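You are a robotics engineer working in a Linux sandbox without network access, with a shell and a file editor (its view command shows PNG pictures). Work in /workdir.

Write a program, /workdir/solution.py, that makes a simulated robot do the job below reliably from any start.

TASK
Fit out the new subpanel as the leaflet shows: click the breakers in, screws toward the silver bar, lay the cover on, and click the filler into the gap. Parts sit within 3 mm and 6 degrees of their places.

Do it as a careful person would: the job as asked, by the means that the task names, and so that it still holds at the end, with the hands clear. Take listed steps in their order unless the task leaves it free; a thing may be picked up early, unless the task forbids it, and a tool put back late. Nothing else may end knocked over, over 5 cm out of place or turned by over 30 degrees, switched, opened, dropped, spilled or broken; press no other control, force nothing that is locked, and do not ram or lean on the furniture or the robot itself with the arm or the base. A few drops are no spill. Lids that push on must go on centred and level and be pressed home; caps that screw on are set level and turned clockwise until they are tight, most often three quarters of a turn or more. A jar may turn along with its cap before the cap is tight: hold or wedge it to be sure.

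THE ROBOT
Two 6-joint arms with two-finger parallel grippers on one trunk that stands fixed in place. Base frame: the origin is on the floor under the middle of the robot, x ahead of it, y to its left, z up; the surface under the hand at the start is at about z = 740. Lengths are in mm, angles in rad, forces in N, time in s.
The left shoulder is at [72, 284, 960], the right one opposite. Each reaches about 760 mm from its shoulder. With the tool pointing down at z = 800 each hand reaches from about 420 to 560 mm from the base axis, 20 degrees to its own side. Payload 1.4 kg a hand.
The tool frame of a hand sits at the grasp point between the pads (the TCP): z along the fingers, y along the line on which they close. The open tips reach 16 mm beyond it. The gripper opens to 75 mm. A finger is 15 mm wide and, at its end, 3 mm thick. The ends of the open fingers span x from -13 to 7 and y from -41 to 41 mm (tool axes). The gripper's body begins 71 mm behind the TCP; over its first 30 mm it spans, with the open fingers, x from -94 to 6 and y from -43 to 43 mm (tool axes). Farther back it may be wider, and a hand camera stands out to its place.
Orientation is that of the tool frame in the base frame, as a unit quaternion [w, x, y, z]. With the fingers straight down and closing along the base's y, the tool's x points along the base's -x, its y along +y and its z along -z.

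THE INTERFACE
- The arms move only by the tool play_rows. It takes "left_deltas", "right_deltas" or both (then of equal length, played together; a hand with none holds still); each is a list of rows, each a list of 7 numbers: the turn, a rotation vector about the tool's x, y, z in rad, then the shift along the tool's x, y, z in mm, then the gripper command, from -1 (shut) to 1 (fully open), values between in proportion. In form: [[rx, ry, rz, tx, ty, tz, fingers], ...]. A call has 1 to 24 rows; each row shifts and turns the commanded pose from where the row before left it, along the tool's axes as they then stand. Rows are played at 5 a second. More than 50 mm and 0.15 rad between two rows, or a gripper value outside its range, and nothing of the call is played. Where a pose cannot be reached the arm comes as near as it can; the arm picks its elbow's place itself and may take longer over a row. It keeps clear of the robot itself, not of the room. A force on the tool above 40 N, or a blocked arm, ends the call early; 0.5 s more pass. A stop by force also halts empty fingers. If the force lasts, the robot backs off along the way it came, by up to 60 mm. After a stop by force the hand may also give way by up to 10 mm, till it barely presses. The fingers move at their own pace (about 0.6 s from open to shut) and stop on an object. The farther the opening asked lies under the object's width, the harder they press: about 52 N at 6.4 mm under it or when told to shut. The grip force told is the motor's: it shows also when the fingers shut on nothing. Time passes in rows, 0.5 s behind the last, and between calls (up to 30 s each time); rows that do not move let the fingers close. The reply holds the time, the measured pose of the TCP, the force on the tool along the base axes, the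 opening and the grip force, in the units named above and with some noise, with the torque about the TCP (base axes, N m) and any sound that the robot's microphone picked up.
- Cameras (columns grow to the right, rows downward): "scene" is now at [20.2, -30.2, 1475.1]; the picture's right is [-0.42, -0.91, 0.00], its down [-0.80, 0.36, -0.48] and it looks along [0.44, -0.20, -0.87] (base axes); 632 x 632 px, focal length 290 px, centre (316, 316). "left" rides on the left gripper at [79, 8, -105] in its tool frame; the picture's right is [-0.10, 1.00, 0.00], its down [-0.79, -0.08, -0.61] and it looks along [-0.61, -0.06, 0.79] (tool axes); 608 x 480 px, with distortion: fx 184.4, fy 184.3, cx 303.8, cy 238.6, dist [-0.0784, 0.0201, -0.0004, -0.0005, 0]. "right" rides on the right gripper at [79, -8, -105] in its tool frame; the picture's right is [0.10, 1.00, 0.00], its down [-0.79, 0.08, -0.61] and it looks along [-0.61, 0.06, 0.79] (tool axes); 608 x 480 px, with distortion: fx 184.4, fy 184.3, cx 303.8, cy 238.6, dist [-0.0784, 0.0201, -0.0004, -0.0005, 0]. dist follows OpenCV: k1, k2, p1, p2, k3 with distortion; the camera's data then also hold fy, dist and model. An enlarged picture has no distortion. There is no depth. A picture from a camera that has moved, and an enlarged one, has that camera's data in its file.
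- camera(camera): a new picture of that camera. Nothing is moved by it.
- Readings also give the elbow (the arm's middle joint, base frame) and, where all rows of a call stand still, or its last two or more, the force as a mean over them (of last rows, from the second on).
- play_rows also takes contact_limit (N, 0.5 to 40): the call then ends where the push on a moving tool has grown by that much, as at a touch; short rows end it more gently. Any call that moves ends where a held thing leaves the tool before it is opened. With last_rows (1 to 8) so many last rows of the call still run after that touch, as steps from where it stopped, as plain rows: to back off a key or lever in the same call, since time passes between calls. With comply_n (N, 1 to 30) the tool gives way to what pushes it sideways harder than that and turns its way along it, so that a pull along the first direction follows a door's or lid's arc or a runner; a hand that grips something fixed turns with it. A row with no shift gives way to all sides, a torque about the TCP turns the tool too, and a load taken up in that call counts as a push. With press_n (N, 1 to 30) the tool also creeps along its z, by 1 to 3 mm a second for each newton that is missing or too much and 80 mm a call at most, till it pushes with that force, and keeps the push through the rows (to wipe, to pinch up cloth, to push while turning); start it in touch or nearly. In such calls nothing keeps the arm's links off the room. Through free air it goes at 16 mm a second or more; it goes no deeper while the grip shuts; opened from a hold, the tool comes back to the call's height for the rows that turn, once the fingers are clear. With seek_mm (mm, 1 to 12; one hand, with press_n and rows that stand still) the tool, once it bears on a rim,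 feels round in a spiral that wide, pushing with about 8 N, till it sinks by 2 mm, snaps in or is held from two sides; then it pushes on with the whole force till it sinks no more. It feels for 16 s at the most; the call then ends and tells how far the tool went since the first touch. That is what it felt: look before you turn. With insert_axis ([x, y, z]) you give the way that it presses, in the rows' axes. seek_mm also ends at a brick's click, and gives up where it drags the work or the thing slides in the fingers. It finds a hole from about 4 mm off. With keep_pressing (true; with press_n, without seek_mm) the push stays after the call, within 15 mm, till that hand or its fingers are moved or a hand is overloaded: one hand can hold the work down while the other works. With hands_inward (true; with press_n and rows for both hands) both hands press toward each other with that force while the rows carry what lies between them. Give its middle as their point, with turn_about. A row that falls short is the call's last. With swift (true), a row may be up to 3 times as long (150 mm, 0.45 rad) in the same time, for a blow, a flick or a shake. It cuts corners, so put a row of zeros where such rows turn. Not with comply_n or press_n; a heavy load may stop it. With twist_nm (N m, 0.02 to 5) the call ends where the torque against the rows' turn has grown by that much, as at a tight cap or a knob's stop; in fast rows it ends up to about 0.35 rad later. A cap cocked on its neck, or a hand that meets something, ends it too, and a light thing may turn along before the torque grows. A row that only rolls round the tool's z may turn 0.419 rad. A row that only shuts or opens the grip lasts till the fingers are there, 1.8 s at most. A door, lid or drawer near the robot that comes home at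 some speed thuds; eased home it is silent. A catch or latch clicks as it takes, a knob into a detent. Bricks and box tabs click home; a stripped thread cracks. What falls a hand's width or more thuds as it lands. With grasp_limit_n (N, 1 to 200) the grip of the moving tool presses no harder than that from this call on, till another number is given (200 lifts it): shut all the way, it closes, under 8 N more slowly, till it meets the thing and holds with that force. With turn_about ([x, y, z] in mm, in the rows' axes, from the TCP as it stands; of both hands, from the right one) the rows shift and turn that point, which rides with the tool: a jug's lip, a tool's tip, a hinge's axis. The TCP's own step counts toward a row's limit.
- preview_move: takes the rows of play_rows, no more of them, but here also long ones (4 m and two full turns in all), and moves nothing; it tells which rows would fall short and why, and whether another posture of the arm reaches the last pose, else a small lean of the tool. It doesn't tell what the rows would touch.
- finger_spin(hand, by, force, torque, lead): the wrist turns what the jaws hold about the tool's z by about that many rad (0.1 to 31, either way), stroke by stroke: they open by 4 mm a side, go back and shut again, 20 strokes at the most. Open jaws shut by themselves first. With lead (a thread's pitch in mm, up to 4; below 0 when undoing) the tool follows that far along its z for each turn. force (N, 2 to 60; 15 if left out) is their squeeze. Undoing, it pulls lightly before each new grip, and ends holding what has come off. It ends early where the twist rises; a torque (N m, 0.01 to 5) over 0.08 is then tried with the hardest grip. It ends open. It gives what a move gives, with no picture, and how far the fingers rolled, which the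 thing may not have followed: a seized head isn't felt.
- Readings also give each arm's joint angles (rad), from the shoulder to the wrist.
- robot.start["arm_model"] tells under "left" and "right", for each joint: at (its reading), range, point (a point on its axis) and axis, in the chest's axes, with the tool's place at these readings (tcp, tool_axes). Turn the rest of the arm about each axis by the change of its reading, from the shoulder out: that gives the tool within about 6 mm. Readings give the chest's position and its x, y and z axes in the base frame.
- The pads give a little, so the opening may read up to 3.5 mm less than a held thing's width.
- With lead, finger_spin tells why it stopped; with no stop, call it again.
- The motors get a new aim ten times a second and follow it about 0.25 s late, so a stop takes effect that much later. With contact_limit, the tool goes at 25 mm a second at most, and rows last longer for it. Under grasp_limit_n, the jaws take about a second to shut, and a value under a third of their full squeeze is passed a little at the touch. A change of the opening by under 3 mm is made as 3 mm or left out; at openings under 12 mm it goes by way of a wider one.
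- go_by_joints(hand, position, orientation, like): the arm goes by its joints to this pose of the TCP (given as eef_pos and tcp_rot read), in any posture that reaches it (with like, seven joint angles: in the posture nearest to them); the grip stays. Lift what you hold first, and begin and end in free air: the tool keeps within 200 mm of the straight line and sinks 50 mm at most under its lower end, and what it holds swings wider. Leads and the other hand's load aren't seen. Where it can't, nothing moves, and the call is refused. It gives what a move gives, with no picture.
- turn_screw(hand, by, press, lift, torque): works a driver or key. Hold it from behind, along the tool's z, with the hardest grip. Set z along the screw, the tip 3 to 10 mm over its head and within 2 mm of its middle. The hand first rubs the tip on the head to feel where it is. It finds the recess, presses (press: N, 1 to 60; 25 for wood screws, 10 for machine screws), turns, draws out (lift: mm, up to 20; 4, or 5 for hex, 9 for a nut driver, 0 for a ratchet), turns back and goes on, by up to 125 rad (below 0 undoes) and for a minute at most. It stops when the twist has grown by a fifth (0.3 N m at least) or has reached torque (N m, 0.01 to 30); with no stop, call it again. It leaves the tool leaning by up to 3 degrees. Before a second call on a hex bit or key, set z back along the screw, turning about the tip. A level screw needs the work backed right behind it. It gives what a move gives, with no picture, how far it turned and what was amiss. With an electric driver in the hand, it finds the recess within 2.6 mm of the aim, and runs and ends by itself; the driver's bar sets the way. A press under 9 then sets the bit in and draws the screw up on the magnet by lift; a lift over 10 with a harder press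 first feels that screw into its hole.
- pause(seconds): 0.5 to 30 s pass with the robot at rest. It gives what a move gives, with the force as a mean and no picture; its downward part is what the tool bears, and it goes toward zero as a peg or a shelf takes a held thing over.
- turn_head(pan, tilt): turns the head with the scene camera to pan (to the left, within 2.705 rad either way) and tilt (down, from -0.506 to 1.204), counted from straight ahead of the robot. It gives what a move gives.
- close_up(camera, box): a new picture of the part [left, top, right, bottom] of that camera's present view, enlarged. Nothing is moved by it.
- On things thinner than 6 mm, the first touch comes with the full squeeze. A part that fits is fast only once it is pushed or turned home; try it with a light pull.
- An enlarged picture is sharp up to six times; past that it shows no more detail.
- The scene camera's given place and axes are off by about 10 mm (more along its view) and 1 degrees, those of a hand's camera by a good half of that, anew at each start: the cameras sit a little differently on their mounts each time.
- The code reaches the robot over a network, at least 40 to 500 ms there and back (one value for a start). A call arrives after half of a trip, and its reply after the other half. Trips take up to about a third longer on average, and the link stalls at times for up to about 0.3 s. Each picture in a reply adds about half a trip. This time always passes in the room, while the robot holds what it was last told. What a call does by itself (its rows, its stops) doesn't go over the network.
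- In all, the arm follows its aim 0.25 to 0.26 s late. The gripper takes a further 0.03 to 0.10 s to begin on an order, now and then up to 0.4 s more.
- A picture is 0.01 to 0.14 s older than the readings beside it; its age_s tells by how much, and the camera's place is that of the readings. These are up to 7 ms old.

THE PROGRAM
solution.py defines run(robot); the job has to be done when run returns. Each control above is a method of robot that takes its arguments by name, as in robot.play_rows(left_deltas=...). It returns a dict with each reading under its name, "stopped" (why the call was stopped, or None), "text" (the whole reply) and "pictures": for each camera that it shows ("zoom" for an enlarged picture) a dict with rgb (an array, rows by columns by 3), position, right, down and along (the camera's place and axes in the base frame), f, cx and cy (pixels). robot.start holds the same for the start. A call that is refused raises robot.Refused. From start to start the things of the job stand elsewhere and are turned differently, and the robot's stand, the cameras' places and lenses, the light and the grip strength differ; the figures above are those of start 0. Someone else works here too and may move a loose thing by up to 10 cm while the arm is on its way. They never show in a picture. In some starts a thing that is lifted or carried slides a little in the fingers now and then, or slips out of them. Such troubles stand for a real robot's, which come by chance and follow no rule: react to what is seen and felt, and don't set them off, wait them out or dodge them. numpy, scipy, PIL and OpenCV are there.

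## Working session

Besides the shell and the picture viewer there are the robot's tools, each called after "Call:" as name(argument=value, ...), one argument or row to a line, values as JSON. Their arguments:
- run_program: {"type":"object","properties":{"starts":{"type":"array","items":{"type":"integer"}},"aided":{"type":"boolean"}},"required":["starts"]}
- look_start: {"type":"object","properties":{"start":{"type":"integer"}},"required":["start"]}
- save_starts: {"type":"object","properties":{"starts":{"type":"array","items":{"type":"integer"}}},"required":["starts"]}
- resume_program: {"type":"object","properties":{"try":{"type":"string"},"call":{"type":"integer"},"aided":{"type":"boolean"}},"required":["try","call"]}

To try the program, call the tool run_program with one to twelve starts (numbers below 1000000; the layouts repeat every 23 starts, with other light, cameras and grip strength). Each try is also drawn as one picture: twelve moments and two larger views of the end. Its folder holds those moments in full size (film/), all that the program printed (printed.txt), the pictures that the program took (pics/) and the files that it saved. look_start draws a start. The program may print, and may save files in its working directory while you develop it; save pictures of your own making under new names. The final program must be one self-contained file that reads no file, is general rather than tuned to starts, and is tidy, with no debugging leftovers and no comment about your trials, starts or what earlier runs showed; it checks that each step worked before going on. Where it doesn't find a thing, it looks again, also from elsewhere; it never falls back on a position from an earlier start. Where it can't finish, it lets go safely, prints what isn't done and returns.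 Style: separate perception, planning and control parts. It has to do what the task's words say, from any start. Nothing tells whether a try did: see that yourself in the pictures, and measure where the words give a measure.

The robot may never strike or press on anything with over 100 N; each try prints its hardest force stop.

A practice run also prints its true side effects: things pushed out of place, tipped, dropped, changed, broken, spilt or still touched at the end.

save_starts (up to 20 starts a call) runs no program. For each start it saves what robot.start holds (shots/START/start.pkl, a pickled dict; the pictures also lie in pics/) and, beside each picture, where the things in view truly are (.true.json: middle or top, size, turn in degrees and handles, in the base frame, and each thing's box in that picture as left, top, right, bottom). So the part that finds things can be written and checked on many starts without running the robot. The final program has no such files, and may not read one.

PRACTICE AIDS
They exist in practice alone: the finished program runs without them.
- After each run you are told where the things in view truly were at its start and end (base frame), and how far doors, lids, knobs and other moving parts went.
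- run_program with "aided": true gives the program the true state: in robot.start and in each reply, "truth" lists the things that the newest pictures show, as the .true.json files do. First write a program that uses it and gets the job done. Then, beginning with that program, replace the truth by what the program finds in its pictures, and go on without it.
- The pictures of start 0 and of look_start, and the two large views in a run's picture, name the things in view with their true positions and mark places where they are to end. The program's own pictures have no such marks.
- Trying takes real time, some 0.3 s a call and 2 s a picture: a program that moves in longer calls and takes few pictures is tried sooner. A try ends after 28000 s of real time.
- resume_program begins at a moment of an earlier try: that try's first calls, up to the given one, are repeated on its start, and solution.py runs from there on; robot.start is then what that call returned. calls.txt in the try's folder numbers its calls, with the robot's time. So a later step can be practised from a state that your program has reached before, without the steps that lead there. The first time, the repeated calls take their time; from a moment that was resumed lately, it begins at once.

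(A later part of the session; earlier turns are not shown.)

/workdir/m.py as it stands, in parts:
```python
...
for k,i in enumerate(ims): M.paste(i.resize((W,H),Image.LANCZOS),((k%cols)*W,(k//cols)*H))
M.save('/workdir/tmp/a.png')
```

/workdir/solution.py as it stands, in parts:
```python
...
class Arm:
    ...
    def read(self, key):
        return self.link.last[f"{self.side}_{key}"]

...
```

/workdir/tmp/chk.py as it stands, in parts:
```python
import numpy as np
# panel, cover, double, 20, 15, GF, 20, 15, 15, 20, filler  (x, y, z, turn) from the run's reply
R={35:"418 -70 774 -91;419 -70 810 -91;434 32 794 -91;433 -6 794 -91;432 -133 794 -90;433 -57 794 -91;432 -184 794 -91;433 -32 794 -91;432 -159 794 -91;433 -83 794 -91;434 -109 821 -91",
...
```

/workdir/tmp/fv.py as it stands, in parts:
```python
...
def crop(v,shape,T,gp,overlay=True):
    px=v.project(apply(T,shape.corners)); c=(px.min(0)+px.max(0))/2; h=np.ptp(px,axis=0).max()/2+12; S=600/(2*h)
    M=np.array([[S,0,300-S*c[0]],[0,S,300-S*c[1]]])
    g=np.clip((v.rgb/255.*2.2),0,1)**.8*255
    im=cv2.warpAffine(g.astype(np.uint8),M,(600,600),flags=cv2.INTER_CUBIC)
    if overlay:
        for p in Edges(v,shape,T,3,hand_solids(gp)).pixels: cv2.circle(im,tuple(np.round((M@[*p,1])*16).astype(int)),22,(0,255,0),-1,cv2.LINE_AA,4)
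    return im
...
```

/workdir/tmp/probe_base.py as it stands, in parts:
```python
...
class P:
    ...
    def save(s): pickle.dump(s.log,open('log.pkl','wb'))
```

```bash
cd /workdir && python - <<'P'
s=open('tmp/chk.py').read()
new='''R={89:"422 -210 774 -3;423 -210 810 -3;321 -190 794 -3;536 -201 794 -2;384 -193 794 -3;410 -195 794 -3;359 -192 794 -3;486 -198 794 -3;511 -200 794 -3;435 -196 794 -3;462 -197 821 177",
92:"429 -277 774 -6;428 -278 810 -6;329 -251 794 -6;544 -275 794 -6;493 -270 794 -6;418 -261 794 -6;367 -256 794 -6;392 -258 794 -6;519 -272 794 -6;443 -264 794 -6;467 -267 821 -6",
94:"395 -198 774 -173;395 -198 810 -173;498 -201 794 -174;460 -206 794 -173;334 -221 794 -173;410 -212 794 -173;384 -215 794 -173;435 -209 794 -173;309 -224 794 -173;283 -227 794 -173;359 -218 821 -173",
95:"479 -49 774 -94;480 -50 810 -94;501 51 794 -94;494 -63 794 -94;490 -114 794 -94;495 -38 794 -95;487 -164 794 -95;497 -12 794 -94;489 -139 794 -95;499 13 794 -95;493 -89 821 86",
96:"420 -102 774 -93;420 -103 810 -93;440 -1 794 -93;428 -217 794 -93;431 -166 794 -93;435 -90 794 -93;438 -39 794 -93;437 -65 794 -93;430 -191 794 -93;434 -115 794 -93;432 -142 821 86",
98:"420 -34 774 -88;420 -33 810 -88;431 68 794 -88;435 -46 794 -88;438 -123 794 -88;434 -21 794 -87;432 30 794 -87;433 4 794 -87;437 -97 794 -88;439 -148 794 -88;437 -71 821 93",
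99:"543 -117 774 86;542 -118 810 86;521 -217 794 86;536 -2 794 86;525 -154 794 86;527 -129 794 86;523 -179 794 85;534 -27 794 86;532 -53 794 86;529 -103 794 86;529 -79 821 -93",
100:"370 -201 774 5;371 -201 810 5;267 -195 794 5;381 -185 794 5;330 -190 794 5;356 -188 794 5;305 -192 794 5;431 -181 794 5;457 -179 794 5;482 -176 794 5;407 -183 821 -175",
80:"492 -245 774 170;491 -245 810 170;590 -277 794 170;477 -258 794 170;402 -245 794 170;502 -262 794 170;552 -271 794 170;427 -249 794 170;527 -266 794 170;377 -240 794 170;451 -254 821 -9",
85:"460 -17 774 -91;460 -17 810 -91;476 85 794 -90;476 47 794 -91;474 -80 794 -90;475 -4 794 -91;473 -131 794 -91;475 21 794 -91;474 -106 794 -91;475 -29 794 -91;474 -56 821 89",
86:"470 -83 774 -89;470 -83 811 -89;484 19 794 -89;485 -95 794 -90;485 -44 794 -89;485 -70 794 -90;486 -197 795 -90;486 -171 793 -90;486 -146 794 -90;484 -19 794 -90;485 -121 821 91",
88:"474 -38 774 -91;474 -37 810 -91;490 63 794 -90;489 -51 794 -92;488 -102 794 -91;489 -25 794 -91;487 -152 794 -91;488 -127 794 -91;489 0 794 -91;490 25 794 -91;488 -75 821 89"}
'''
open('tmp/chk3.py','w').write('import numpy as np\n'+new+s[s.index('names='):])
from PIL import Image
ims=[Image.open(f'runs/085_start{k}/film.png').crop((200,700,440,880)).resize((400,300),Image.LANCZOS) for k in (89,92,94,95,96,98,99,100,80,85,86,88)]
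W=Image.new('RGB',(1600,900))
for i,m in enumerate(ims): W.paste(m,(i%4*400,i//4*300))
W.save('tmp/a.png')
P
python tmp/chk3.py; cat runs/085_*/printed.txt | sort | uniq -c; cmp solution.py tmp/final_v5.py && cmp solution.py runs/085_start88/solution.py && echo "solution.py = tested version"
```

```text
89 worst 1.2 mm 1 deg 1.5:30 3:20 4:15 5:GF 6:20 7:fill 8:15 9:15 10:20
92 worst 1.7 mm 0 deg 1.5:30 3:20 4:15 5:GF 6:20 7:fill 8:15 9:15 10:20
94 worst 0.9 mm 1 deg 1.5:30 3:20 4:15 5:GF 6:20 7:fill 8:15 9:15 10:20
95 worst 1.9 mm 1 deg 1.5:30 3:20 4:15 5:GF 6:20 7:fill 8:15 9:15 10:20
96 worst 1.5 mm 1 deg 1.5:30 3:20 4:15 5:GF 6:20 7:fill 8:15 9:15 10:20
98 worst 1.0 mm 1 deg 1.5:30 3:20 4:15 5:GF 6:20 7:fill 8:15 9:15 10:20
99 worst 2.0 mm 1 deg 1.5:30 3:20 4:15 5:GF 6:20 7:fill 8:15 9:15 10:20
100 worst 1.1 mm 0 deg 1.5:30 3:20 4:15 5:GF 6:20 7:fill 8:15 9:15 10:20
80 worst 1.2 mm 1 deg 1.5:30 3:20 4:15 5:GF 6:20 7:fill 8:15 9:15 10:20
85 worst 1.0 mm 1 deg 1.5:30 3:20 4:15 5:GF 6:20 7:fill 8:15 9:15 10:20
86 worst 1.0 mm 1 deg 1.5:30 3:20 4:15 5:GF 6:20 7:fill 8:15 9:15 10:20
88 worst 1.4 mm 1 deg 1.5:30 3:20 4:15 5:GF 6:20 7:fill 8:15 9:15 10:20
      1 Setback: the cover slipped out of the fingers
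      1 Setback: the fifteen is not where it was
      2 Setback: the fifteen slipped out of the fingers
      1 Setback: the filler is not where it was
      2 Setback: the fingers do not come down on what they are to drag
      2 Setback: the ground fault slipped out of the fingers
      1 Setback: the left arm was held up
      2 Setback: the twenty is not where it was
      4 Setback: the twenty slipped out of the fingers
     12 The subpanel is fitted out.
solution.py = tested version
```

View /workdir/tmp/a.png

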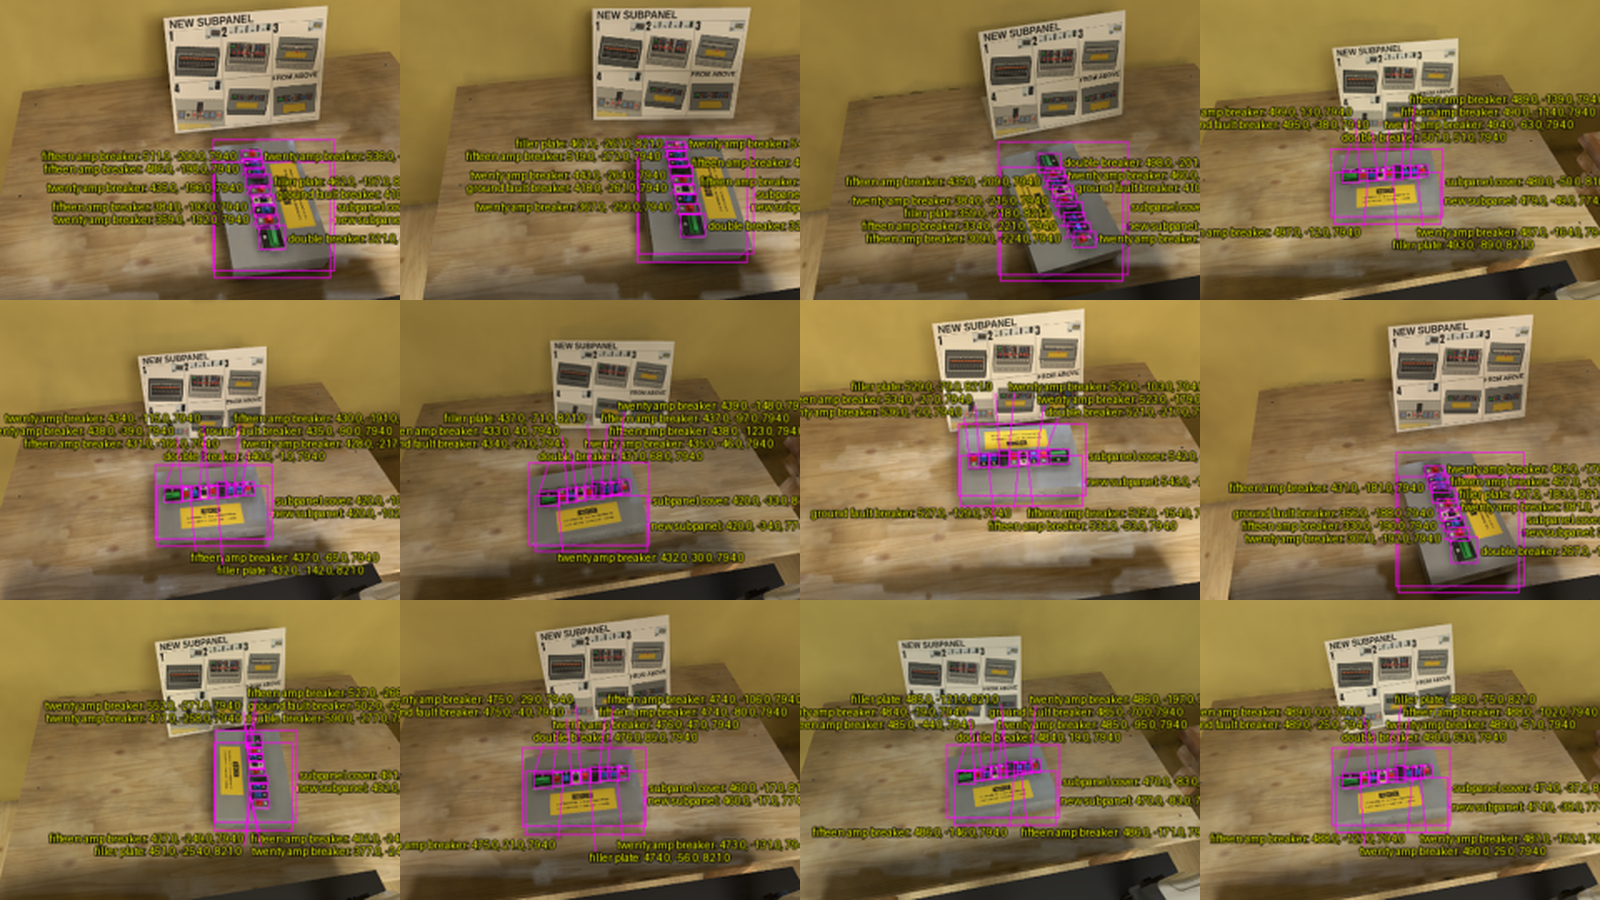

